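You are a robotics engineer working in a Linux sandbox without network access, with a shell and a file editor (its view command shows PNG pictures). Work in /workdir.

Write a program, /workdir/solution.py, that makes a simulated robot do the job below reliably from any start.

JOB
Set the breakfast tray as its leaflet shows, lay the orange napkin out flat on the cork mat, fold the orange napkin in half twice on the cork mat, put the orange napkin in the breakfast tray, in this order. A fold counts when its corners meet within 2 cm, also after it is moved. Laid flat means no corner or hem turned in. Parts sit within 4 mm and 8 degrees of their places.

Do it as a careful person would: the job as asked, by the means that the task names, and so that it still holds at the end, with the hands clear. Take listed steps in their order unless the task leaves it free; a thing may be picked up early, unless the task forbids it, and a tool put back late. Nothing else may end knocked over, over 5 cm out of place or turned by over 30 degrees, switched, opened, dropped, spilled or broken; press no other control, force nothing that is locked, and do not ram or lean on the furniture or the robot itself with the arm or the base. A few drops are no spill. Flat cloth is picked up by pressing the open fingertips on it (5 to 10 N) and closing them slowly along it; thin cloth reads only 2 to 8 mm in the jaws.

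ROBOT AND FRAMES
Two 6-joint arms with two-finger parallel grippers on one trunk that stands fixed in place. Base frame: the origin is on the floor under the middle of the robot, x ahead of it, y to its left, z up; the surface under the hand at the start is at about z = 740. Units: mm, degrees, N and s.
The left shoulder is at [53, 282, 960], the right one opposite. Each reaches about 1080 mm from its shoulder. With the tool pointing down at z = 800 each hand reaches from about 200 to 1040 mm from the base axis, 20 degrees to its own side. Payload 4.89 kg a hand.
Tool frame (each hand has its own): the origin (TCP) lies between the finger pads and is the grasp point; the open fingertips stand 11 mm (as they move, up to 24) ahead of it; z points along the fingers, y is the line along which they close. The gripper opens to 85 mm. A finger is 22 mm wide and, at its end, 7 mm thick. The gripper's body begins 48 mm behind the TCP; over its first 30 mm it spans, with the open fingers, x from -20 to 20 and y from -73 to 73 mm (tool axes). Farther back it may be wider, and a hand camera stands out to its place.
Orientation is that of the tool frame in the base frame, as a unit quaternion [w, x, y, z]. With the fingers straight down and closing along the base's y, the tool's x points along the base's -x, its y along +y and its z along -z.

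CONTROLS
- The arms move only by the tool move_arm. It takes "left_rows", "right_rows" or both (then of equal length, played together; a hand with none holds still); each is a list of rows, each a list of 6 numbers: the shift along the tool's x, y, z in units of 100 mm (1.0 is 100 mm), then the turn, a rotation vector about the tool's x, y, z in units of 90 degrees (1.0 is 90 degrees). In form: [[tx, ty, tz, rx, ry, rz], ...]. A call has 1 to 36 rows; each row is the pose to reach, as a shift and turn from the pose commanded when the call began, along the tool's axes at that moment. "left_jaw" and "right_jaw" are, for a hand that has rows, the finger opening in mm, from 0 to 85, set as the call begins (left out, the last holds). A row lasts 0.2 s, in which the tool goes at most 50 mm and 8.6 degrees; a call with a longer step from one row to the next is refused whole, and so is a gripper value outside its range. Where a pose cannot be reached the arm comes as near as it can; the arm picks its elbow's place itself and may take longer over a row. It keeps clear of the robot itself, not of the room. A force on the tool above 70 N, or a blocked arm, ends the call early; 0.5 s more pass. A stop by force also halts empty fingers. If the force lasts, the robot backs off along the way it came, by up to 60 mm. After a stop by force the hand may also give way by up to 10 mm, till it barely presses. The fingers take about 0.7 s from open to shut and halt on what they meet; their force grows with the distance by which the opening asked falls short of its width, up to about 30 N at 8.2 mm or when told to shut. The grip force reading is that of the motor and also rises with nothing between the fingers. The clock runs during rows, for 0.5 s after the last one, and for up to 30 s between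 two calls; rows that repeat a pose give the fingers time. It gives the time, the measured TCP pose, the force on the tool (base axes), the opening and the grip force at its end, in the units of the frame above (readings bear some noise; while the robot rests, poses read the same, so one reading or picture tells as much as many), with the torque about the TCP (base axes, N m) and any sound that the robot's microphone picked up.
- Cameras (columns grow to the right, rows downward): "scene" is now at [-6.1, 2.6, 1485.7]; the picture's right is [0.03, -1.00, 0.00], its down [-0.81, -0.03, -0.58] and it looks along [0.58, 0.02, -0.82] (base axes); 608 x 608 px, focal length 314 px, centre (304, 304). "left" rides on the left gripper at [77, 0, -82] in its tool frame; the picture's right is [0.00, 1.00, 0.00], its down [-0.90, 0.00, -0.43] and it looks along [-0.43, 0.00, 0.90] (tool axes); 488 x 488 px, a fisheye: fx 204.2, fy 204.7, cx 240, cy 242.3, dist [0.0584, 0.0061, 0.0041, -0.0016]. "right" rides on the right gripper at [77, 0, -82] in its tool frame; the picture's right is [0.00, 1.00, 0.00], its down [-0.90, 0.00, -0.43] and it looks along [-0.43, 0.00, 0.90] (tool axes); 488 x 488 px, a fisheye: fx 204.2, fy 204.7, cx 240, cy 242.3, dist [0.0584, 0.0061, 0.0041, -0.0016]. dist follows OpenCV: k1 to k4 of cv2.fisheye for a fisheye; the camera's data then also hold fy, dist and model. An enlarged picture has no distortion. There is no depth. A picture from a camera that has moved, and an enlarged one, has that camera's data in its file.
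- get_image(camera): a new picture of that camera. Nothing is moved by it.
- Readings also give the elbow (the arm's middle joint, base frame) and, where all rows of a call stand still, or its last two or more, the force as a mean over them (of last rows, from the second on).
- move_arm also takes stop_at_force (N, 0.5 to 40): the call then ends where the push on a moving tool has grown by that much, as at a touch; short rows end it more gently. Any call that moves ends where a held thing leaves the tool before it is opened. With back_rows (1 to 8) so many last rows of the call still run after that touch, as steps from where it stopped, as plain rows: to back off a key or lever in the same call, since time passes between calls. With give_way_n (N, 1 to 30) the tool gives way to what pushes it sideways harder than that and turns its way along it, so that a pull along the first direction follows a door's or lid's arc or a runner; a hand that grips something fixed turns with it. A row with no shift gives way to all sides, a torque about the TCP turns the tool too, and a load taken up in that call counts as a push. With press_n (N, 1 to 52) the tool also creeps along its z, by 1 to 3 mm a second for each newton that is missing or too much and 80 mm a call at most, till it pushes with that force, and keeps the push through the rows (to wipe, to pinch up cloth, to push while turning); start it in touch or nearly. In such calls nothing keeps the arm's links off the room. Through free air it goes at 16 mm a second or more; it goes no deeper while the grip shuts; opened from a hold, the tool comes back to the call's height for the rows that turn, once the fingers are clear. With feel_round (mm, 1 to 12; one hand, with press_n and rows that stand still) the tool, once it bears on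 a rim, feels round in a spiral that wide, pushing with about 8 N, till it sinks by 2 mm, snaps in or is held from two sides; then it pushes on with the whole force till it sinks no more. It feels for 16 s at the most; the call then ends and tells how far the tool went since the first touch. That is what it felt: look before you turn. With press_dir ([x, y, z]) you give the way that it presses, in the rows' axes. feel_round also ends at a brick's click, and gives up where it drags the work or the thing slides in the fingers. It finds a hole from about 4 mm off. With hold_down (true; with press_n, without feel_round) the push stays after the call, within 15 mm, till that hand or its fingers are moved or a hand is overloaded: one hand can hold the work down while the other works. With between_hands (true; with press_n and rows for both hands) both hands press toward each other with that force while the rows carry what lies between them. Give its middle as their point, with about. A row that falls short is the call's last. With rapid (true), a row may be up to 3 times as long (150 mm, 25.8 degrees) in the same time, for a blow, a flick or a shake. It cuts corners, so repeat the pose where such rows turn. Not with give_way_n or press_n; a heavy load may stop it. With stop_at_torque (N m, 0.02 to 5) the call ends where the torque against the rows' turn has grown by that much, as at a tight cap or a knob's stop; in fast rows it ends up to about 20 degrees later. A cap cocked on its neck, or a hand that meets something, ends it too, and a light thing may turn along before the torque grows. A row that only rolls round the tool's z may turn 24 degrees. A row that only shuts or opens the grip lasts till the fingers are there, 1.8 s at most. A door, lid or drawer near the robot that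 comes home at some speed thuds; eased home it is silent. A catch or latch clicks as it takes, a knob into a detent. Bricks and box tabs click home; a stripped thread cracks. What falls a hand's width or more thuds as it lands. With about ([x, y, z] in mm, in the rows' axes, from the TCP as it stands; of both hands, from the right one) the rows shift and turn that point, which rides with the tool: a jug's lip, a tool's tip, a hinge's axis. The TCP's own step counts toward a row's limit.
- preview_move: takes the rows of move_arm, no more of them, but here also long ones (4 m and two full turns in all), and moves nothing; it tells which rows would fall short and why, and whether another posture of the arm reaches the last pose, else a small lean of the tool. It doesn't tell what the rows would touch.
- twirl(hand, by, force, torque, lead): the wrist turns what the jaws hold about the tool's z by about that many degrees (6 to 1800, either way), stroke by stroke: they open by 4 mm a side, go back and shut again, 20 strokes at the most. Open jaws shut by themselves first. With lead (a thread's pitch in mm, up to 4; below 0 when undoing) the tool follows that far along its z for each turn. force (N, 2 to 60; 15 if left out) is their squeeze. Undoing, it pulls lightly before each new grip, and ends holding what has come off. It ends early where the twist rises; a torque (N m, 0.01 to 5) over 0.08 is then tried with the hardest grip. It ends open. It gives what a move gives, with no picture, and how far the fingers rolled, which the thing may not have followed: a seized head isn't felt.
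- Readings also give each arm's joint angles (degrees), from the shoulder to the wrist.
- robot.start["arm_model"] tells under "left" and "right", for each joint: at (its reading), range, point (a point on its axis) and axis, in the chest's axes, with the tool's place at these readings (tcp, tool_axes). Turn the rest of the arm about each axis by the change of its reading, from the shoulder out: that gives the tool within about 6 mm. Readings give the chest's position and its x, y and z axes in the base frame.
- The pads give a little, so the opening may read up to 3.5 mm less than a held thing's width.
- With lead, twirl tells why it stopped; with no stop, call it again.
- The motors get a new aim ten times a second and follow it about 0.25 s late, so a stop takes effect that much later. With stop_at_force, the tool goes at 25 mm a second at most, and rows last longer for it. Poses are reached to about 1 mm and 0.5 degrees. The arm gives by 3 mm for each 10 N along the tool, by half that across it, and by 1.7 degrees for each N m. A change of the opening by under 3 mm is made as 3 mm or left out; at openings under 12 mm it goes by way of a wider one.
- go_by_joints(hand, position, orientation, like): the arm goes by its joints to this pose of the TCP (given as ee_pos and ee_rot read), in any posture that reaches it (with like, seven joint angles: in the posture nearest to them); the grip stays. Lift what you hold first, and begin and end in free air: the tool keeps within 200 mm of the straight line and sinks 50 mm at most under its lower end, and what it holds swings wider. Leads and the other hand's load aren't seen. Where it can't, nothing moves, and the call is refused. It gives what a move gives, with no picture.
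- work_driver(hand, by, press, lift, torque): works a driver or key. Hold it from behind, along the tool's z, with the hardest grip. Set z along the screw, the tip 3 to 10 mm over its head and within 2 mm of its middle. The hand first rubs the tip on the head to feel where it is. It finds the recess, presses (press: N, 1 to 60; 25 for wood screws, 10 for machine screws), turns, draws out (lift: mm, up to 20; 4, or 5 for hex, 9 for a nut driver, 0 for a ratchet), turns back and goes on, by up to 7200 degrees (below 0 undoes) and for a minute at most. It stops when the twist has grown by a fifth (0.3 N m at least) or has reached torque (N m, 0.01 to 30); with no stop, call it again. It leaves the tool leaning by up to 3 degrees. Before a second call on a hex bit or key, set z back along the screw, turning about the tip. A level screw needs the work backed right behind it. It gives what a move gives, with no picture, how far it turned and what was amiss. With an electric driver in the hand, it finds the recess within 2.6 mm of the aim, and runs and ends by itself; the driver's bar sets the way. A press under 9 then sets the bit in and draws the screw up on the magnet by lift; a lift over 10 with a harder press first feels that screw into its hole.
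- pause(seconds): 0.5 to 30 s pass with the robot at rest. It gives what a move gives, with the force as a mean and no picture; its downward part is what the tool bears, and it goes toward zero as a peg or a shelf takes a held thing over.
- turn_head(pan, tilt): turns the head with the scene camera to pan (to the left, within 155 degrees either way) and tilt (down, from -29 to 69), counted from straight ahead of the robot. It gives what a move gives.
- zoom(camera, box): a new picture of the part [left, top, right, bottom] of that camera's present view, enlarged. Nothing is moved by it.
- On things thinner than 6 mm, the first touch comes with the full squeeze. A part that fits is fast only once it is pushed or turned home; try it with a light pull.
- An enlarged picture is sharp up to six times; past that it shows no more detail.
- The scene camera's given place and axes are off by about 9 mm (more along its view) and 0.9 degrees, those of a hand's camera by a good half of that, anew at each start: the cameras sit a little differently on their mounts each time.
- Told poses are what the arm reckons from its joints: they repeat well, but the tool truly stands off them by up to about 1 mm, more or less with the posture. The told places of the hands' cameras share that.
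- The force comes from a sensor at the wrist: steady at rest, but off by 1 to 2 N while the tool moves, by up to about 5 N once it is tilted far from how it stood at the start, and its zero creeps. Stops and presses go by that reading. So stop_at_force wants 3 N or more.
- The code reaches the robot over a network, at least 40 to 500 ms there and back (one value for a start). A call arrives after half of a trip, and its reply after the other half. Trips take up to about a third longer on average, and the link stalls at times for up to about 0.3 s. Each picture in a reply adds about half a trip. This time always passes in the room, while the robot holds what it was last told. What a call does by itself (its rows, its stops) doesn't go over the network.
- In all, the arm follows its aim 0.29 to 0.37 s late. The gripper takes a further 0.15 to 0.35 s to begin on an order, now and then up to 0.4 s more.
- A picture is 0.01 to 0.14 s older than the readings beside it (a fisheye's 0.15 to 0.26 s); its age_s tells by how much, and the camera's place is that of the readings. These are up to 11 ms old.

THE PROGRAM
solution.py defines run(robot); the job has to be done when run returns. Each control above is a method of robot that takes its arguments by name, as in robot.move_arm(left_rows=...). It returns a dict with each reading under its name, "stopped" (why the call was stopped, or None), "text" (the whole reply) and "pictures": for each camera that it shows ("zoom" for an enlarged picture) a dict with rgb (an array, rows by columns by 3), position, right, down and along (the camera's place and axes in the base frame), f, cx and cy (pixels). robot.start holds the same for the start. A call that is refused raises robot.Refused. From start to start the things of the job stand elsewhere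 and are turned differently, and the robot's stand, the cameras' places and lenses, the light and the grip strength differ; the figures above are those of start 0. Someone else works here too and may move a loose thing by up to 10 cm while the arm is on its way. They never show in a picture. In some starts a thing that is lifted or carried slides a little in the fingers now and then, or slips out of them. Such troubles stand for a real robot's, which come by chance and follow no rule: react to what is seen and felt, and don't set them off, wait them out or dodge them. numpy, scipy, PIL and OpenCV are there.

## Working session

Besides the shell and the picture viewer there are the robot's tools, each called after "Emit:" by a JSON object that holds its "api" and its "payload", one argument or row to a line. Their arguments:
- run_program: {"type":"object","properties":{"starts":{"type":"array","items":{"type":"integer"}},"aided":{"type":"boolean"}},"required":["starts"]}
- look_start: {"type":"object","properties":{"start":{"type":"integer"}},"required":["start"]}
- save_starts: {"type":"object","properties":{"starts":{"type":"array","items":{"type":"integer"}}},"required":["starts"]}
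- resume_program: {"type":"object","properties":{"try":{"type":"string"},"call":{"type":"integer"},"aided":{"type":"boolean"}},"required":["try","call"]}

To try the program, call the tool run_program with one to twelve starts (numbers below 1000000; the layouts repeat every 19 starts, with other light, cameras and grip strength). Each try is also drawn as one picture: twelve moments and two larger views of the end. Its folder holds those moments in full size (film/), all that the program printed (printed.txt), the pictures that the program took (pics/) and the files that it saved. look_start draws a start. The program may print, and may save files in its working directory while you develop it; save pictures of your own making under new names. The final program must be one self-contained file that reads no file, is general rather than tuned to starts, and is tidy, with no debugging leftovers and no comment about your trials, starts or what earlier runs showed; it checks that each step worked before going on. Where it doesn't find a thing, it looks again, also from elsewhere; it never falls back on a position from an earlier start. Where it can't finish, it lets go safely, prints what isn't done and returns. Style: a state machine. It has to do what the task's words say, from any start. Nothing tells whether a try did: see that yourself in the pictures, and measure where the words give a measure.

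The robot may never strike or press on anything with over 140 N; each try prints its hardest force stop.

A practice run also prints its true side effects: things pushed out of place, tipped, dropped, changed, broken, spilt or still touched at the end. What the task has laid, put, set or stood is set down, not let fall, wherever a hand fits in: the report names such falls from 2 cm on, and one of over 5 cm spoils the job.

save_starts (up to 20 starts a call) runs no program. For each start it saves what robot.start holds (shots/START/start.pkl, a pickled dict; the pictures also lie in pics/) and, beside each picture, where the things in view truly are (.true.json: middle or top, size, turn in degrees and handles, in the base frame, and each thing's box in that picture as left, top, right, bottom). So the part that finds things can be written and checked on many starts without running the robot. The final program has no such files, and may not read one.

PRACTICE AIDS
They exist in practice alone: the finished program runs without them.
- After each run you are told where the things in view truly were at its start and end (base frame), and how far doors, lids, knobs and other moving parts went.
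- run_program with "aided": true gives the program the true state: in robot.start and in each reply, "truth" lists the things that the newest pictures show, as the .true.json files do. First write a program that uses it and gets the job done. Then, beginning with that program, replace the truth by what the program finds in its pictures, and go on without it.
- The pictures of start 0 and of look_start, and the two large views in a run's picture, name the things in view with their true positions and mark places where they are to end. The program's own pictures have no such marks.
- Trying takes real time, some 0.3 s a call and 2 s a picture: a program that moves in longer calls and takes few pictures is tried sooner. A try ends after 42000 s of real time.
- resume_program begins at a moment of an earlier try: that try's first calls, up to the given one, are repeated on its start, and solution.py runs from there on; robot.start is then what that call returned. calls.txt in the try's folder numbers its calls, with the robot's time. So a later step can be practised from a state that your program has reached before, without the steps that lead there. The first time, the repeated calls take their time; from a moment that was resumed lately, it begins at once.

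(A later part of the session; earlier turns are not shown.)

```bash
cd /workdir/dev; cat p5_body.py p6_tray.py
```

```text
# ------------------------------------------------------------------- robot

ROW_SECONDS = 0.2
ROW_TURN = 8.0
CALL_ROWS = 36
TRAVEL_SPEED = 230.0
JOINT_RANGE = vec((-165, 165), (-90, 107), (16, 152), (-60, 268), (25, 155), (-170, 170))


def shoulder(hand):
    return vec(60.0, 420.0 * SIDE[hand], 960.0)


def tip_length(opening):
    """How far the fingertips stand ahead of the TCP."""
    return np.sqrt(57.15 ** 2 - (opening / 2 - 5.8) ** 2) - 32.8


def joint_angles(hand, pose):
    """The arm's angles for a pose with the elbow up, or None beyond its reach."""
    upper, fore, offset, knuckle, tool = 425.0, 392.0, 134.0, 100.0, 242.0
    x, z = pose.R[:, 0], pose.R[:, 2]
    wrist = pose.p - tool * z - shoulder(hand)
    if norm(wrist[:2]) < offset + 5:
        return None
    swing = bearing(wrist) + SIDE[hand] * np.degrees(np.arcsin(offset / norm(wrist[:2])))
    out, hinge = heading(swing), heading(swing + 90.0)
    link = unit(np.cross(z, hinge))
    joint = wrist - knuckle * link
    bend = ((joint @ out) ** 2 + joint[2] ** 2 - upper ** 2 - fore ** 2) / (2 * upper * fore)
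    if abs(bend) > 1:
        return None
    elbow = np.arccos(bend)
    lift = np.arctan2(joint @ out, joint[2]) - np.arctan2(fore * np.sin(elbow), upper + fore * bend)
    pitch = lift + elbow + np.arctan2(link[2], link @ out)
    roll = SIDE[hand] * np.arctan2(np.cross(link, x) @ z, -link @ x)
    return np.r_[-SIDE[hand] * swing, np.degrees([lift, elbow, pitch, np.arccos(z @ hinge), roll])]


def reaches(hand, pose):
    angles = joint_angles(hand, pose)
    return angles is not None and bool(np.all((angles > JOINT_RANGE[:, 0]) & (angles < JOINT_RANGE[:, 1])))


def clear_of_trunk(pose):
    wrist = level(pose.p - 242.0 * pose.R[:, 2])
    return wrist[0] > 197 and all(norm(wrist - vec(53, 282 * side, 0)) > 225 for side in SIDE.values())


def within_reach(hand, pose):
    """The pose, shifted toward a comfortable distance from the shoulder as far as needed."""
    easy = at_height(shoulder(hand) + 550 * unit(level(pose.p - shoulder(hand))), pose.p[2])
    shifted = (Pose(pose.p + share * (easy - pose.p), pose.R) for share in np.linspace(0, 1, 60))
    return next((option for option in shifted if reaches(hand, option)), pose)


def strain(hand, tip):
    """How far a place for the fingertips lies outside the hand's easy reach."""
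    arm = tip + 250 * UP - shoulder(hand)
    return max(0.0, norm(arm) - 860, 340 - norm(level(arm)))


def leaning(hand, hold, opening=0.0, level_tips=False):
    """The most upright pose that brings the fingertips to `hold`."""
    outward = bearing(hold.tip - shoulder(hand))
    yaw = np.clip(hold.yaw, *(outward + 10 * SIDE[hand] + vec(-158, 158)))
    if level_tips:
        outward += wrap(yaw - outward, 180.0)
    wanted = spin(heading(yaw), hold.slant) @ tool_down(yaw)
    leans = range(0, 76, 2) if norm(level(hold.tip - shoulder(hand))) > 550 else sorted(range(-34, 76, 2), key=abs)
    turns = (spin(heading(outward - 90), lean) @ wanted for lean in leans)
    poses = [Pose(hold.tip - tip_length(opening) * R[:, 2], R) for R in turns]
    return next((pose for pose in poses if reaches(hand, pose)), None) or within_reach(hand, poses[21])


def between(a, b, share):
    turn = Rotation.from_matrix(a.R.T @ b.R).as_rotvec()
    return Pose(a.p + share * (b.p - a.p), a.R @ Rotation.from_rotvec(share * turn).as_matrix())


def turn_between(a, b):
    return np.degrees(Rotation.from_matrix(a.R.T @ b.R).magnitude())


def yaw_of(pose):
    return bearing(pose.R[:, 1]) - 90.0


class Body:
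    """The robot's arms and cameras, in base-frame poses."""

    def __init__(self, robot):
        self.robot, self.readings = robot, robot.start
        self.errors = {camera: np.zeros(6) for camera in ("scene", *SIDE)}
        self.full_views = {}

    def pose(self, hand):
        w, x, y, z = self.readings[hand + "_ee_rot"]
        return Pose(vec(*self.readings[hand + "_ee_pos"]), Rotation.from_quat([x, y, z, w]).as_matrix())

    def opening(self, hand):
        return self.readings[hand + "_opening"]

    def force(self, hand):
        return vec(*self.readings[hand + "_ft_force"])

    def felt_slip(self):
        return "left the tool" in (self.readings["stopped"] or "")

    def fingertips(self, hand):
        pose = self.pose(hand)
        return pose.p + tip_length(self.opening(hand)) * pose.R[:, 2]

    def shifted(self, hand, shift):
        pose = self.pose(hand)
        return Pose(pose.p + shift, pose.R)

    def raised(self, hand, z):
        return within_reach(hand, self.shifted(hand, max(z - self.pose(hand).p[2], 0) * UP))

    def _call(self, rows, jaws, **options):
        for hand in rows:
            options[hand + "_rows"] = np.asarray(rows[hand]).tolist()
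            if jaws is not None:
                options[hand + "_jaw"] = float(jaws)
        self.readings = self.robot.move_arm(**options)
        return self.readings["stopped"] is None

    def nudge(self, shifts, rows=1, jaws=None, **options):
        """Shifts hands by {hand: vector} from where they were last told to be."""
        ends = {hand: np.r_[shift @ self.pose(hand).R / 100, 0, 0, 0] for hand, shift in shifts.items()}
        return self._call({hand: np.linspace(0, end, rows + 1)[1:] for hand, end in ends.items()}, jaws, **options)

    def stay(self, hands, rows=1, jaws=None, **options):
        return self.nudge(dict.fromkeys(hands, np.zeros(3)), rows, jaws, **options)

    def move(self, paths, speed=TRAVEL_SPEED, jaws=None, settle=0, **options):
        """Takes hands through {hand: [poses]} in step with each other; tells whether they arrived."""
        steps = [{hand: self.pose(hand) for hand in paths}]
        for k in range(max(map(len, paths.values()))):
            legs = {hand: (steps[-1][hand], path[min(k, len(path) - 1)]) for hand, path in paths.items()}
            count = max(max(norm(b.p - a.p) / (speed * ROW_SECONDS), turn_between(a, b) / ROW_TURN)
                        for a, b in legs.values())
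            steps += [{hand: between(*leg, share) for hand, leg in legs.items()}
                      for share in np.linspace(0, 1, int(count) + 2)[1:]]
        steps = steps[1:] + steps[-1:] * settle
        while steps:
            rows = {hand: self._rows(hand, [step[hand] for step in steps[:CALL_ROWS]]) for hand in paths}
            count = min(map(len, rows.values()))
            if not self._call({hand: rows[hand][:count] for hand in paths}, jaws, **options):
                return False
            if any(norm(self.pose(hand).p - aim.p) > 12 for hand, aim in steps[count - 1].items()):
                return False
            steps, jaws = steps[count - 1:] if count < len(steps) else [], None
        return True

    def _rows(self, hand, poses):
        """The poses as rows, up to where their turn nears half a revolution."""
        now = self.pose(hand)
        rows = (np.r_[(pose.p - now.p) @ now.R / 100, Rotation.from_matrix(now.R.T @ pose.R).as_rotvec() * 2 / np.pi]
                for pose in poses)
        return list(itertools.takewhile(lambda row: norm(row[3:]) < 1.9, rows))

    def route(self, hand, goal, height):
        """A way to `goal` that stays above `height` and turns the wrist through its middle."""
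        start = self.raised(hand, height)
        over = within_reach(hand, Pose(at_height(goal.p, max(height, goal.p[2])), goal.R))
        middle = (start.p + over.p) / 2
        outward = bearing(middle - shoulder(hand)) + 12 * SIDE[hand]
        yaws = [wrap(yaw_of(pose) - outward) for pose in (start, over)]
        halfway = (Pose(middle, tool_down(outward + np.mean(yaws))) if abs(yaws[0] - yaws[1]) > 150
                   else between(start, over, 0.5))
        return [start, within_reach(hand, halfway), over, goal]

    def travel(self, goals, height, **options):
        return self.move({hand: self.route(hand, goal, height) for hand, goal in goals.items()}, **options)

    def turn_head(self, pan, tilt):
        self.readings = self.robot.turn_head(pan=float(pan), tilt=float(tilt))
        self.full_views.pop("scene", None)

    def look(self, camera):
        picture = self.robot.get_image(camera=camera)["pictures"][camera]
        self.full_views[camera] = picture, self.pose(camera) if camera in SIDE else None
        return View(picture, self.errors[camera])

    def zoom(self, camera, points):
        """An enlarged view that frames the points."""
        if camera not in self.full_views:
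            self.look(camera)
        picture, then = self.full_views[camera]
        if then is not None:
            now = self.pose(camera)
            points = then.p + (points - now.p) @ now.R @ then.R.T
        box = View(picture, self.errors[camera]).zoom_box(points)
        return View(self.robot.zoom(camera=camera, box=box)["pictures"]["zoom"], self.errors[camera])


def camera_over(hand, point, yaw):
    """The pose, at the point's height, that puts the hand's camera straight above the point."""
    return within_reach(hand, Pose(point + 77.0 * heading(yaw), tool_down(yaw)))


# ----------------------------------------------------------- state machine

STEPS = ("set the tray", "lay the napkin out flat", "fold the napkin twice", "put the napkin in the tray")
PARK_Z = 1120.0
HOVER_Z = 880.0


class Stuck(Exception):
    """The job cannot be finished."""


class Survey:
    """States that find the mat and the tray. Each state is a method that returns the next one."""

    def __init__(self, body):
        self.body = body
        self.facing = body.readings["head pan, tilt"][0]
        self.mat = self.tray = None
        self.attempts = Counter()
        self.steps_done = 0

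    def attempt(self, what, limit):
        """Counts one more go at something, and tells how many came before."""
        if self.attempts[what] >= limit:
            raise Stuck("could not " + what)
        self.attempts[what] += 1
        return self.attempts[what] - 1

    def parking(self, hand):
        angle = 1.5 * self.facing + 22 * SIDE[hand]
        return Pose(at_height(shoulder(hand) + 430 * heading(angle), PARK_Z), tool_down(angle + 18 * SIDE[hand]))

    def find_mat(self):
        tries = self.attempt("find the cork mat", 5)
        self.body.travel({hand: self.parking(hand) for hand in SIDE}, PARK_Z)
        self.body.turn_head(self.facing + (0, 25, -25, 50, -50)[tries], 48)
        self.mat = find_slab(self.body.look("scene"), MAT_SIZE, 700 * heading(self.facing), self.facing)
        return self.find_tray if self.mat else self.find_mat

    def find_tray(self):
        tries = self.attempt("find the tray", 8)
        over = self.mat.point(-30, (-350, -500, -200, 0)[tries % 4], 1050)
        self.body.travel({"right": camera_over("right", over, self.mat.yaw)}, 1050, jaws=85, settle=1)
        self.tray = find_slab(self.body.look("right"), TRAY_SIZE, over, self.mat.yaw)
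        return self.calibrate_cameras if self.tray else self.find_tray

    def calibrate_cameras(self):
        """Finds how the cameras sit on their mounts, from the tray's and the mat's edges."""
        body, mat = self.body, self.mat
        pictures = [("right", body.zoom("right", circle(self.tray.centre, 235)).picture),
                    ("scene", body.zoom("scene", circle(mat.centre, 300)).picture)]
        body.travel({"left": camera_over("left", mat.point(-60, 100, 1060), mat.yaw)}, 1060, jaws=85, settle=2)
        pictures.append(("left", body.zoom("left", Slab((420, 420, 0), *mat.place).vertices()).picture))
        for turn, z in ((-75, 910), (0, 870), (85, 910)):
            spots = {hand: mat.point(-160, 160 * side) for hand, side in SIDE.items()}
            body.travel({hand: camera_over(hand, at_height(spots[hand], z), mat.yaw + turn) for hand in SIDE},
                        z, jaws=85, settle=2)
            pictures += [(hand, body.zoom(hand, circle(spots[hand], 110)).picture) for hand in SIDE]
        errors, self.mat, self.tray, seen = calibrate(pictures, mat, self.tray)
        body.errors.update(errors)
        return self.choose_part if seen > 0.6 else self.find_mat


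class TraySetting(Survey):
    """States that stand the parts in the tray's rack, with the right hand."""

    def __init__(self, body):
        super().__init__(body)
        self.waiting = list(PARTS)
        self.things = []
        self.target = self.width = self.source = self.grip = None

    @property
    def part(self):
        return self.waiting[0]

    def loose(self, kind):
        return [thing.foot for thing in self.things if thing.kind == kind]

    def note(self, seen):
        """Updates where the things stand that are not in the rack yet."""
        seats = [seat_of(part, self.tray) for part in PARTS if part not in self.waiting]
        for thing in seen:
            if all(norm(level(thing.foot - seat)) > 20 for seat in seats):
                self.forget(thing.foot)
                if thing.kind != "pot":
                    self.things = [old for old in self.things if old.kind != thing.kind]
                self.things.append(thing)

    def forget(self, place):
        self.things = [thing for thing in self.things if norm(level(thing.foot - place)) > 22]

    def missing(self):
        wanted = Counter(part.kind for part in self.waiting)
        return [kind for kind in wanted if len(self.loose(kind)) != wanted[kind]]

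    def choose_part(self):
        if not self.waiting:
            return self.find_napkin
        if self.part.kind in self.missing():
            return self.search_parts
        feet = self.loose(self.part.kind)
        self.target = feet[0]
        return self.tell_salt if len(feet) > 1 else self.pick_part

    def search_parts(self):
        """Looks over the tray's surroundings, tile by tile, till everything still needed is found."""
        tries = self.attempt("find the " + self.part.name, 5)
        ahead, left, z = ((-70, 0, 1020), (-150, -80, 980), (-120, 150, 980))[tries % 3]
        self.body.travel({"right": camera_over("right", self.tray.point(ahead, left, z), self.tray.yaw)},
                         HOVER_Z, jaws=85, settle=2)
        self.things, tiles = [], []
        for tile in ((-180, 130), (-180, -40), (-180, -210), (-30, -240), (-150, 280), (-30, -70), (-30, 100),
                     (0, 270), (120, -240)):
            centre = self.tray.point(*tile)
            tiles.append((self.body.zoom("right", circle(centre + 40 * UP, 115)), centre, 150))
            self.note(find_things(*tiles[-1]))
            if not self.missing():
                break
        if self.part.kind == "egg" and not self.loose("egg"):
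            for middle, _ in filter(None, itertools.starmap(find_fallen_egg, tiles)):
                self.target = at_height(middle, TABLE_Z)
                return self.pick_fallen_egg
        return self.choose_part

    def tell_salt(self):
        """Looks at both pots from the side; the paler one holds the salt."""
        self.attempt("tell the salt from the pepper", 8)
        shades = []
        for foot in self.loose("pot"):
            others = [thing.foot for thing in self.things if thing.foot is not foot]

            def free_view(turn):
                line = foot + np.outer((30, 50, 70), heading(self.tray.yaw + turn))
                return min(45, *(norm((line - other)[:, :2]).min() for other in others))

            side = max((-60, 60, -90, 90, -30, 30), key=free_view)
            eye = at_height(foot + 190 * heading(self.tray.yaw + side), HOVER_Z)
            self.body.travel({"right": camera_over("right", eye, self.tray.yaw - 45 * np.sign(side))},
                             HOVER_Z, jaws=85, settle=1)
            shades.append(paleness(self.body.zoom("right", circle(foot + 25 * UP, 60)), foot))
        self.target = self.loose("pot")[int(np.argmax(shades))]
        return self.pick_part if max(shades) > 1.5 * min(shades) else self.search_parts

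    def sight(self, pose, jaws):
        """Goes to the pose and gives (view, the target's mark as seen), or None if it has gone."""
        self.body.travel({"right": pose}, pose.p[2], jaws=jaws, settle=2)
        view = self.body.zoom("right", circle(self.target + 40 * UP, 75))
        seen = find_things(view, self.target, 110)
        foot = nearest(seen, self.part.kind, self.target, 18)
        self.forget(self.target)
        self.note(seen)
        return None if foot is None else (view, foot + SHAPES[self.part.kind].mark * UP)

    def others(self):
        """The things that the part in work has to keep clear of."""
        seated = [Thing(part.kind, seat_of(part, self.tray)) for part in PARTS
                  if part not in self.waiting and part.hole != self.part.hole]
        return seated + [thing for thing in self.things if norm(level(thing.foot - self.target)) > 22]

    def grip_pose(self, foot, yaw, tilt):
        turn = tool_down(yaw, tilt)
        pads = foot + (self.part.tips + 12) * UP
        return Pose(pads - (tip_length(2 * SHAPES[self.part.kind].radius) - 12) * turn[:, 2], turn)

    def held_at(self, foot):
        """The pose that has the held part upright, with its foot at this place."""
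        return Pose(foot + self.grip.p, self.grip.R)

    def choose_grip(self, opening):
        """The heading and tilt at which the hand reaches the target with most room for its fingers."""
        def merit(grip):
            yaw, tilt = grip
            return (min(finger_room(self.target, yaw, opening, self.others(), self.tray), 12)
                    + 100 * all(reaches("right", self.grip_pose(self.target + z * UP, *grip)) for z in (0, 72))
                    - 0.01 * abs(yaw - self.tray.yaw) + 0.1 * tilt)

        return max(itertools.product(self.tray.yaw + np.arange(-90, 91, 10), range(0, -29, -4)), key=merit)

    def lower(self, pose, speed):
        """Feels its way down to the pose; tells whether it got there."""
        return any(self.body.move({"right": [pose]}, speed, stop_at_force=5)
                   and self.body.pose("right").p[2] < pose.p[2] + 3 for _ in range(2))

    def pick_part(self):
        self.attempt("pick up the " + self.part.name, 8)
        body, shape = self.body, SHAPES[self.part.kind]
        opening = 2 * shape.radius + 14
        first = self.sight(camera_over("right", at_height(self.target, HOVER_Z), self.tray.yaw), 85)
        if first is None:
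            return self.choose_part
        self.target = first[1] - shape.mark * UP
        yaw, tilt = self.choose_grip(opening)
        second = self.sight(self.grip_pose(self.target + 72 * UP, yaw, tilt), opening)
        if second is None:
            return self.choose_part
        foot = triangulate([first, second]) - shape.mark * UP
        if not -4 < foot[2] - TABLE_Z < 32 or norm(level(foot - self.target)) > 6:
            return self.choose_part
        self.source, self.grip = self.grip_pose(foot, yaw, tilt), self.grip_pose(np.zeros(3), self.tray.yaw, tilt)
        return self.carry_part if self.grasp() else self.start_over

    def pick_fallen_egg(self):
        """Takes an egg that lies on its side, and turns it upright in the air."""
        self.attempt("stand the egg up again", 4)
        body, egg = self.body, SHAPES["egg"]
        body.travel({"right": camera_over("right", at_height(self.target, HOVER_Z), self.tray.yaw)},
                    HOVER_Z, jaws=2 * egg.radius + 12, settle=2)
        found = find_fallen_egg(body.zoom("right", circle(self.target + egg.radius * UP, 50)), self.target, 60)
        if found is None:
            return self.search_parts
        middle, blunt = found

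        def pose(place, yaw, tilt):
            turn = tool_down(yaw, tilt)
            return Pose(place - turn @ vec(-6, 0, tip_length(2 * egg.radius) - 5), turn)

        outward = bearing(middle - shoulder("right"))
        yaw = max((outward + wrap(blunt + flip - outward) for flip in (0, 180)),
                  key=lambda yaw: reaches("right", pose(middle, yaw, 20)))
        turns = np.linspace((yaw, 20), (self.tray.yaw + 125, -70), 8)
        self.source, self.grip = pose(middle, *turns[0]), pose(egg.mark * UP, *turns[-1])
        upright = (body.travel({"right": pose(middle + 70 * UP, *turns[0])}, HOVER_Z) and self.grasp()
                   and body.move({"right": [pose(middle + 55 * UP, *turn) for turn in turns]}, 80))
        return self.carry_part if upright else self.start_over

    def grasp(self):
        """Comes down on the part and grips it; tells whether the jaws have found its width."""
        body, width = self.body, 2 * SHAPES[self.part.kind].radius
        if body.move({"right": [Pose(self.source.p + 40 * UP, self.source.R)]}) and self.lower(self.source, 20):
            body.stay(["right"], jaws=width - (5 if self.part.kind == "egg" else 10))
            if abs(body.opening("right") - width) < 3.5:
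                self.width = body.opening("right")
                self.forget(self.target)
        return self.holding()

    def holding(self):
        return self.width is not None and self.body.opening("right") > self.width - 2.5

    def let_go(self):
        self.body.stay(["right"], jaws=2 * SHAPES[self.part.kind].radius + 14)
        self.width = None
        self.body.move({"right": [self.body.raised("right", HOVER_Z)]}, speed=120, settle=1)

    def start_over(self):
        """Puts a part that is still in the hand back where it stood, and looks anew."""
        if self.holding():
            self.body.travel({"right": Pose(self.source.p + 25 * UP, self.source.R)}, HOVER_Z)
            self.lower(self.source, 12)
        self.let_go()
        return self.search_parts

    def convey(self, start, end):
        """Carries the part low over the tray's rim and round the other things; tells whether it got there."""
        others, radius = self.others(), SHAPES[self.part.kind].radius

        def gap(via):
            way = np.r_[np.linspace(start, via, 40), np.linspace(via, end, 40)]
            return room(way, others) - radius

        vias = Plan((start + end) / 2, 180, 30).points.reshape(-1, 3)
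        via = min(vias, key=lambda via: np.hypot(norm(via - start), norm(via - end)) - 30 * min(gap(via), 14))
        z = max(end[2], TABLE_Z + (40 if gap(via) > 7 else 95))
        way = [self.held_at(foot) for foot in (at_height(via, z), at_height(end, z), end)]
        return (self.body.move({"right": [self.body.raised("right", way[0].p[2])]}, 80) and self.holding()
                and self.body.move({"right": way}, 150, settle=2) and self.holding())

    def carry_part(self):
        """Stops beside the rack for a fresh look at the tray, then brings the part over its place."""
        lookout = self.tray.point(70, -55, TABLE_Z + 40)
        if not self.convey(self.target, lookout):
            return self.start_over
        rack = np.array([self.tray.point(a, b, TRAY_RIM_Z) for a in (-130, 130) for b in (-180, 20)])
        tray, seen = refine_slab(self.body.zoom("right", rack), self.tray)
        if seen < 0.2:
            self.start_over()
            return self.find_tray
        self.tray = tray
        return self.seat_part if self.convey(lookout, seat_of(self.part, tray) + 30 * UP) else self.start_over

    def enters_hole(self, seat):
        """Steps the part down into the hole's mouth; tells whether it went in without meeting the rim."""
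        body = self.body
        body.move({"right": [self.held_at(seat + (RACK_DEPTH + 4) * UP)]}, speed=40, settle=4)
        free = body.force("right")[2]
        for _ in range(5):
            body.nudge({"right": -1.5 * UP})
            if body.force("right")[2] > free + 2.8:
                return False
        return True

    def seat_part(self):
        seat = seat_of(self.part, self.tray)
        for place in (seat, *circle(seat, 1.5, 6)[[0, 2, 4, 1, 3, 5]]):
            if self.part.kind == "egg" or self.enters_hole(place):
                self.lower(self.held_at(place), 10)
                if self.body.pose("right").p[2] < self.held_at(place).p[2] + (10 if self.part.kind == "egg" else 5.5):
                    self.let_go()
                    return self.check_part
            self.body.nudge({"right": 7 * UP})
        return self.start_over

    def check_part(self):
        seat = seat_of(self.part, self.tray)
        if not stands_at(self.body.zoom("right", circle(seat + 40 * UP, 45)), self.part.kind, seat):
            self.attempt("seat the " + self.part.name, 4)
            self.source = self.held_at(seat + 3 * UP)
            return self.seat_part if self.grasp() else self.start_over
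        self.waiting.pop(0)
        return self.choose_part
```

```bash
cd /workdir/dev; sed -n 1,300p p7_napkin.py
```

```text
PINCH_OPENING = 52.0
PINCH_FORCE = 7.0

# depth: how far inside the cloth's outline the middle of the open fingers comes down.
# sweep: the inner finger stays put while the outer one sweeps all layers into the jaws.
Pinch = namedtuple("Pinch", "opening depth sweep")
ON_TOP = Pinch(42.0, 0.0, False)
ALL_LAYERS = Pinch(48.0, 19.5, True)

RIDGE = 16.0
EDGE_INSET = 8.0
CORNER_CLEARANCE = 65.0
LONGEST_HANG = 1.18 * NAPKIN_SIDE
RIGHTMOST = -165.0
TABLE_FRONT = -225.0
JUT = 19.0
SCOOP_SLANT = 40.0
# The second fold's way: (share of the span, height per span, share of the hand's first slant).
PAGE_TURN = ((0.03, 0.1, 1), (0.2, 0.29, 0.8), (0.5, 0.38, 0), (0.8, 0.23, -0.8), (0.95, 0.07, -0.8), (1, 0, -0.8))


def beside(edge, inset=EDGE_INSET):
    """The place, just inside an edge, for a pinch that closes along that edge."""
    return Corner(edge.tip + inset * heading(edge.inward), edge.inward + 90)


def turned_to(yaw, closing):
    """The hand's heading nearest to `yaw` at which its fingers close along the bearing `closing`."""
    return yaw + wrap(closing - 90.0 - yaw, 180.0)


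def poised(hand, hold, opening, height):
    """The pose that has both fingertips at the same height above a hold."""
    down = leaning(hand, hold, opening, level_tips=True)
    return within_reach(hand, Pose(down.p + 11 * abs(down.R[2, 0]) * UP - height * down.R[:, 2], down.R))


class ClothHandling(TraySetting):
    """The moves by which the hands watch, pinch, carry and lay the napkin."""

    def __init__(self, body):
        super().__init__(body)
        self.holds = {}

    def effort(self, tips):
        """How awkward it is to have the fingertips at {hand: place}."""
        cost = sum(strain(hand, tip) ** 2 / 50 + 0.01 * norm(tip - shoulder(hand)) for hand, tip in tips.items())
        if len(tips) == 2:
            outward = bearing(sum(unit(tip - shoulder(hand)) for hand, tip in tips.items()))
            cost += 4 * (wrap(bearing(tips["left"] - tips["right"]) - outward - 90) / 45) ** 8
        return cost

    def share_out(self, items, place=lambda item: item):
        """Gives one or two items to the hands that reach their places best."""
        options = [dict(zip(hands, items)) for hands in itertools.permutations(SIDE, len(items))]
        return min(options, key=lambda option: self.effort({hand: place(option[hand]) for hand in option}))

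    def best_hand(self, *places):
        return min((hand for hand in SIDE if hand not in self.holds),
                   key=lambda hand: sum(self.effort({hand: place}) for place in places))

    def approach(self, goals, jaws):
        """Brings hands to their goals, once an idle hand is out of their way."""
        idle = {hand: self.parking(hand) for hand in SIDE if hand not in goals and hand not in self.holds}
        goals = {**idle, **goals}

        def one_by_one():
            return all([self.body.travel({hand: goal}, HOVER_Z, settle=2) for hand, goal in goals.items()])

        return self.body.travel(goals, HOVER_Z, jaws=jaws, settle=2) or one_by_one() or one_by_one()

    def watch(self, around, half):
        """The napkin as a free hand sees it from above, or None."""
        hand = self.best_hand(around)
        eye = around + sum(60 * unit(around - hold.tip) for hold in self.holds.values())
        self.approach({hand: camera_over(hand, at_height(eye, TABLE_Z + 1.2 * half), bearing(eye - shoulder(hand)))}, 85)
        return find_cloth(self.body.zoom(hand, circle(around, half)), around, 1.3 * half)

    def surface(self, point):
        return at_height(point, MAT_Z if self.mat.outside_by(point) < 0
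                         else TRAY_FLOOR_Z if self.tray.outside_by(point) < 0 else TABLE_Z)

    def pinch(self, corners, kind=ON_TOP):
        """Pinches the cloth at {hand: corner}; tells whether every hand has got it."""
        body, opening = self.body, kind.opening
        sweep = kind.sweep * opening / 2

        def hold(hand, further=0.0):
            corner = corners[hand]
            easy = bearing(corner.tip - shoulder(hand))
            partner = {**self.holds, **corners}.get(OTHER[hand])
            if partner:
                camera_away = 0.7 if norm(partner.tip - corner.tip) < 180 else 0.3 * (len(corners) - 1)
                easy += camera_away * wrap(bearing(partner.tip - corner.tip) - easy)
            tip = self.surface(corner.tip + (kind.depth + further) * heading(corner.inward))
            return Hold(tip, turned_to(easy, corner.inward))

        def pose(hand, height):
            place, turn = poised(hand, hold(hand), opening, height)
            outer_finger_down = spin(heading(corners[hand].inward - 90), 1.5 * kind.sweep)
            return Pose(place, outer_finger_down @ turn)

        if not (self.approach({hand: pose(hand, 45) for hand in corners}, opening)
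                and body.move({hand: [pose(hand, 5)] for hand in corners}, speed=120)):
            return False
        body.stay(corners, 3, press_n=PINCH_FORCE)
        step = {hand: sweep / 3 * heading(corner.inward) for hand, corner in corners.items()}
        for share in (2 / 3, 1 / 3) if kind.sweep else (1 / 3,):
            body.nudge(step, 3, share * opening, press_n=PINCH_FORCE)
        body.nudge(step, 3, 0)
        self.holds.update({hand: hold(hand, sweep) for hand in corners})
        return self.gripping()

    def gripping(self):
        return all(self.body.opening(hand) > 0.4 for hand in self.holds)

    def carry(self, stages, speed=200.0):
        """Takes the holding hands through [{hand: hold}]; tells whether they still have the cloth."""
        paths = {hand: [] for hand in self.holds}
        for stage in stages:
            count = 1 + int(max(max(norm(stage[hand].tip - hold.tip) / (speed * ROW_SECONDS),
                                    norm(np.subtract(stage[hand][1:], hold[1:])) / ROW_TURN)
                                for hand, hold in self.holds.items()))
            for hand, hold in self.holds.items():
                steps = zip(*(np.linspace(now, then, count + 1) for now, then in zip(hold, stage[hand])))
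                paths[hand] += [leaning(hand, Hold(*step)) for step in steps][1:]
            self.holds = dict(stage)
        for _ in range(3):
            if self.body.move(paths, speed=245):
                return self.gripping()
            if not (self.body.felt_slip() and self.gripping()):
                break
            done = np.argmin(sum(norm([pose.p - self.body.pose(hand).p for pose in paths[hand]]) for hand in paths))
            paths = {hand: path[done:] for hand, path in paths.items()}
        return False

    def lifted(self, height):
        return {hand: hold._replace(tip=at_height(hold.tip, MAT_Z + height)) for hand, hold in self.holds.items()}

    def release(self, hands=SIDE):
        """Opens hands and lifts them off; the last ones to carry the cloth set it down first."""
        body = self.body
        hands = [hand for hand in hands if self.holds.pop(hand, None)]
        drops = {hand: MAT_Z + 50 - body.pose(hand).p[2] for hand in hands if body.opening(hand) > 0.4}
        if not self.holds and any(drop < -10 for drop in drops.values()):
            body.move({hand: [within_reach(hand, body.shifted(hand, drop * UP))] for hand, drop in drops.items()}, 150)
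        if hands:
            body.stay(hands, 2, jaws=PINCH_OPENING)
            body.move({hand: [body.raised(hand, HOVER_Z - 50)] for hand in hands}, speed=100)

    def abreast(self, middle, way, width):
        """The places of the holding hands on either side of `middle`, across the bearing `way`."""
        if len(self.holds) == 1:
            return dict.fromkeys(self.holds, middle)
        return self.share_out([middle + side * width / 2 * heading(way + 90.0) for side in (-1, 1)])

    def lay_effort(self, tail, way, width, length, drag):
        ends = self.abreast(tail + length * heading(way), way, width)
        starts = {hand: tip + (length + 15) * UP - (length + drag) * heading(way) for hand, tip in ends.items()}
        local = self.mat.local(np.array([*ends.values(), *starts.values()]))
        astray = np.maximum(np.maximum((-195, RIGHTMOST) - local, local - (210, 400)), 0)
        return self.effort(ends) + self.effort(starts) / 2 + np.sum(astray ** 2) / 10

    def plan_lay(self, width, length, drag, worker, turns):
        """Where to leave the cloth's tail for the worker hand, and which way to draw it."""
        def cost(option):
            tail, way = option
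            ends = self.abreast(tail + length * heading(way), way, width)
            tails = tail + np.outer((-30, 110), heading(way))
            widest = self.mat.local(tail + 0.5 * length * heading(way))
            return (self.lay_effort(tail, way, width, length, drag)
                    + 3 * self.effort({**ends, worker: (tail + ends.get(worker, tail)) / 2})
                    + 0.05 * norm(tail - self.mat.centre)
                    + 5 * np.maximum(self.mat.outside_by(tails), 0).sum() + np.sum(np.minimum(widest + 50, 0) ** 2) / 5)

        spots = itertools.product(range(-120, 151, 30), repeat=2)
        return min(((self.mat.point(*spot, MAT_Z), self.mat.yaw + turn)
                    for spot in spots for turn in turns), key=cost)

    def tauten(self):
        """Draws the hands apart till they feel the cloth between them; tells how much width that gained."""
        apart = unit(self.holds["left"].tip - self.holds["right"].tip)

        def wider(by):
            return {hand: hold._replace(tip=hold.tip + by / 2 * SIDE[hand] * apart) for hand, hold in self.holds.items()}

        def span():
            return (self.body.fingertips("left") - self.body.fingertips("right")) @ apart

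        before = span()
        self.body.move({hand: [leaning(hand, hold)] for hand, hold in wider(130).items()}, speed=10, stop_at_force=3.5)
        gain = span() - before - 5
        self.holds = wider(gain)
        return gain

    def lay(self, tail, way, width, length, drag, slack=False, flap=0.0, sides=None):
        """Lets the held cloth hang free, then draws it along `way` while lowering it.

        A flap that hangs in front of the hands is kept off the table till the end.
        `sides` may tell in which direction from the middle each hand is to be.
        """
        def stages(*path):
            return [{hand: self.holds[hand]._replace(tip=tail + ahead * heading(way) + width / 2 * side + height * UP,
                                                     yaw=yaws[hand])
                     for hand, side in sides.items()} for ahead, height in path]

        head = tail + length * heading(way)
        sides = sides or {hand: unit(tip - head) for hand, tip in self.abreast(head, way, width).items()}
        if len(sides) == 1:
            yaws = {hand: turned_to(bearing(head - shoulder(hand)), way) for hand in sides}
        else:
            turn = wrap(bearing(sides["left"]) - bearing(self.holds["left"].tip - self.holds["right"].tip))
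            yaws = {hand: hold.yaw + turn for hand, hold in self.holds.items()}
        hanging, touching = (-drag, length + 20), (55 - drag, length - 25)
        if not (self.carry([self.lifted(0.7 * length)]) and self.carry(stages(hanging) * 5)):
            return False
        if slack:
            width += self.tauten()
            rightmost = self.mat.local(head + width / 2 * sides["right"])[1]
            tail = tail + max(RIGHTMOST - rightmost, 0) * self.mat.left
        return (self.carry(stages(hanging, hanging, touching, (length + 35 - drag, 25 + flap)), 130)
                and self.carry(stages((length - 15, 15 + flap), (length, 6), (length, 6)), 80))


class NapkinSpreading(ClothHandling):
    """States that lay the napkin out flat on the mat. They pinch clear of its corners, which would stay creased."""

    def __init__(self, body):
        super().__init__(body)
        self.cloth = self.expected = self.tail = self.worker = self.length = None

    def find_napkin(self):
        tries = self.attempt("find the napkin", 8)
        self.steps_done = 1
        self.release()
        cloth = self.watch(self.mat.point(0, (280, 0, -300, 450)[tries % 4], MAT_Z), 300)
        if cloth is None:
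            return self.find_napkin
        self.expected = cloth.centre
        return self.inspect_napkin

    def near_sides(self):
        return self.cloth.sides_by_hem(self.mat.yaw + 180, CORNER_CLEARANCE)

    def inspect_napkin(self):
        self.attempt("lay the napkin out flat", 30)
        self.steps_done = 1
        self.release()
        self.cloth = cloth = self.watch(self.expected, 250)
        if cloth is None:
            return self.find_napkin
        self.expected, moved = cloth.centre, norm(cloth.centre - self.expected)
        if moved > 80:
            return self.inspect_napkin
        whole = (NAPKIN_SIDE - 15, NAPKIN_SIDE + 15)
        if cloth.measures(whole, whole, 14):
            return self.fold_once if self.mat.outside_by(cloth.outline).max() < -3 else self.slide_back
        if self.near_sides():
            return self.take_sides
        if cloth.area < 0.35 * NAPKIN_SIDE ** 2 or not cloth.corners():
            return self.take_heap
        self.tail = min(cloth.corners(), key=lambda tail: 2 * abs(tail.angle - 90) - norm(tail.tip - cloth.centre))
        return self.take_edge

    def regroup(self):
        """Goes on with a hand that still has the napkin, if there is one."""
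        holders = [hand for hand in self.holds if self.body.opening(hand) > 0.4]
        self.release(set(SIDE) - set(holders[:1]))
        self.approach({}, 85)
        self.length = LONGEST_HANG
        return self.draw_out if holders else self.inspect_napkin

    def take_heap(self):
        self.length = 0.9 * NAPKIN_SIDE
        hand = self.best_hand(self.cloth.centre)
        middle = Corner(self.cloth.centre, bearing(self.cloth.centre - shoulder(hand)) + 90)
        return self.draw_out if self.pinch({hand: middle}) else self.inspect_napkin

    def draw_out(self):
        """Hangs the napkin from one hand and lays it out long; a corner ends up as its tail."""
        (holder,), (self.worker,) = self.holds, set(SIDE) - set(self.holds)
        tail, way = self.plan_lay(0, self.length, 140, self.worker, range(0, 360, 15))
        self.expected = tail + 0.55 * self.length * heading(way)
        self.cloth = self.lay(tail, way, 0, self.length, 140) and self.watch(tail + 100 * heading(way), 200)
        if self.cloth:
            reach = norm(self.holds[holder].tip - self.cloth.outline).max()
            if reach < 0.91 * NAPKIN_SIDE:
                self.release()
            if reach < NAPKIN_SIDE / 2:
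                self.cloth = self.watch(self.cloth.centre, 200)
        if not self.cloth:
            return self.inspect_napkin
        self.tail = self.cloth.farthest_corner(-heading(way))
        return self.take_edge

    def take_edge(self):
        """Pinches the straighter of the two edges that meet at the tail; a tight bundle is taken nearer its tip."""
        self.attempt("get hold of an edge of the napkin", 24)
        self.length = LONGEST_HANG
```

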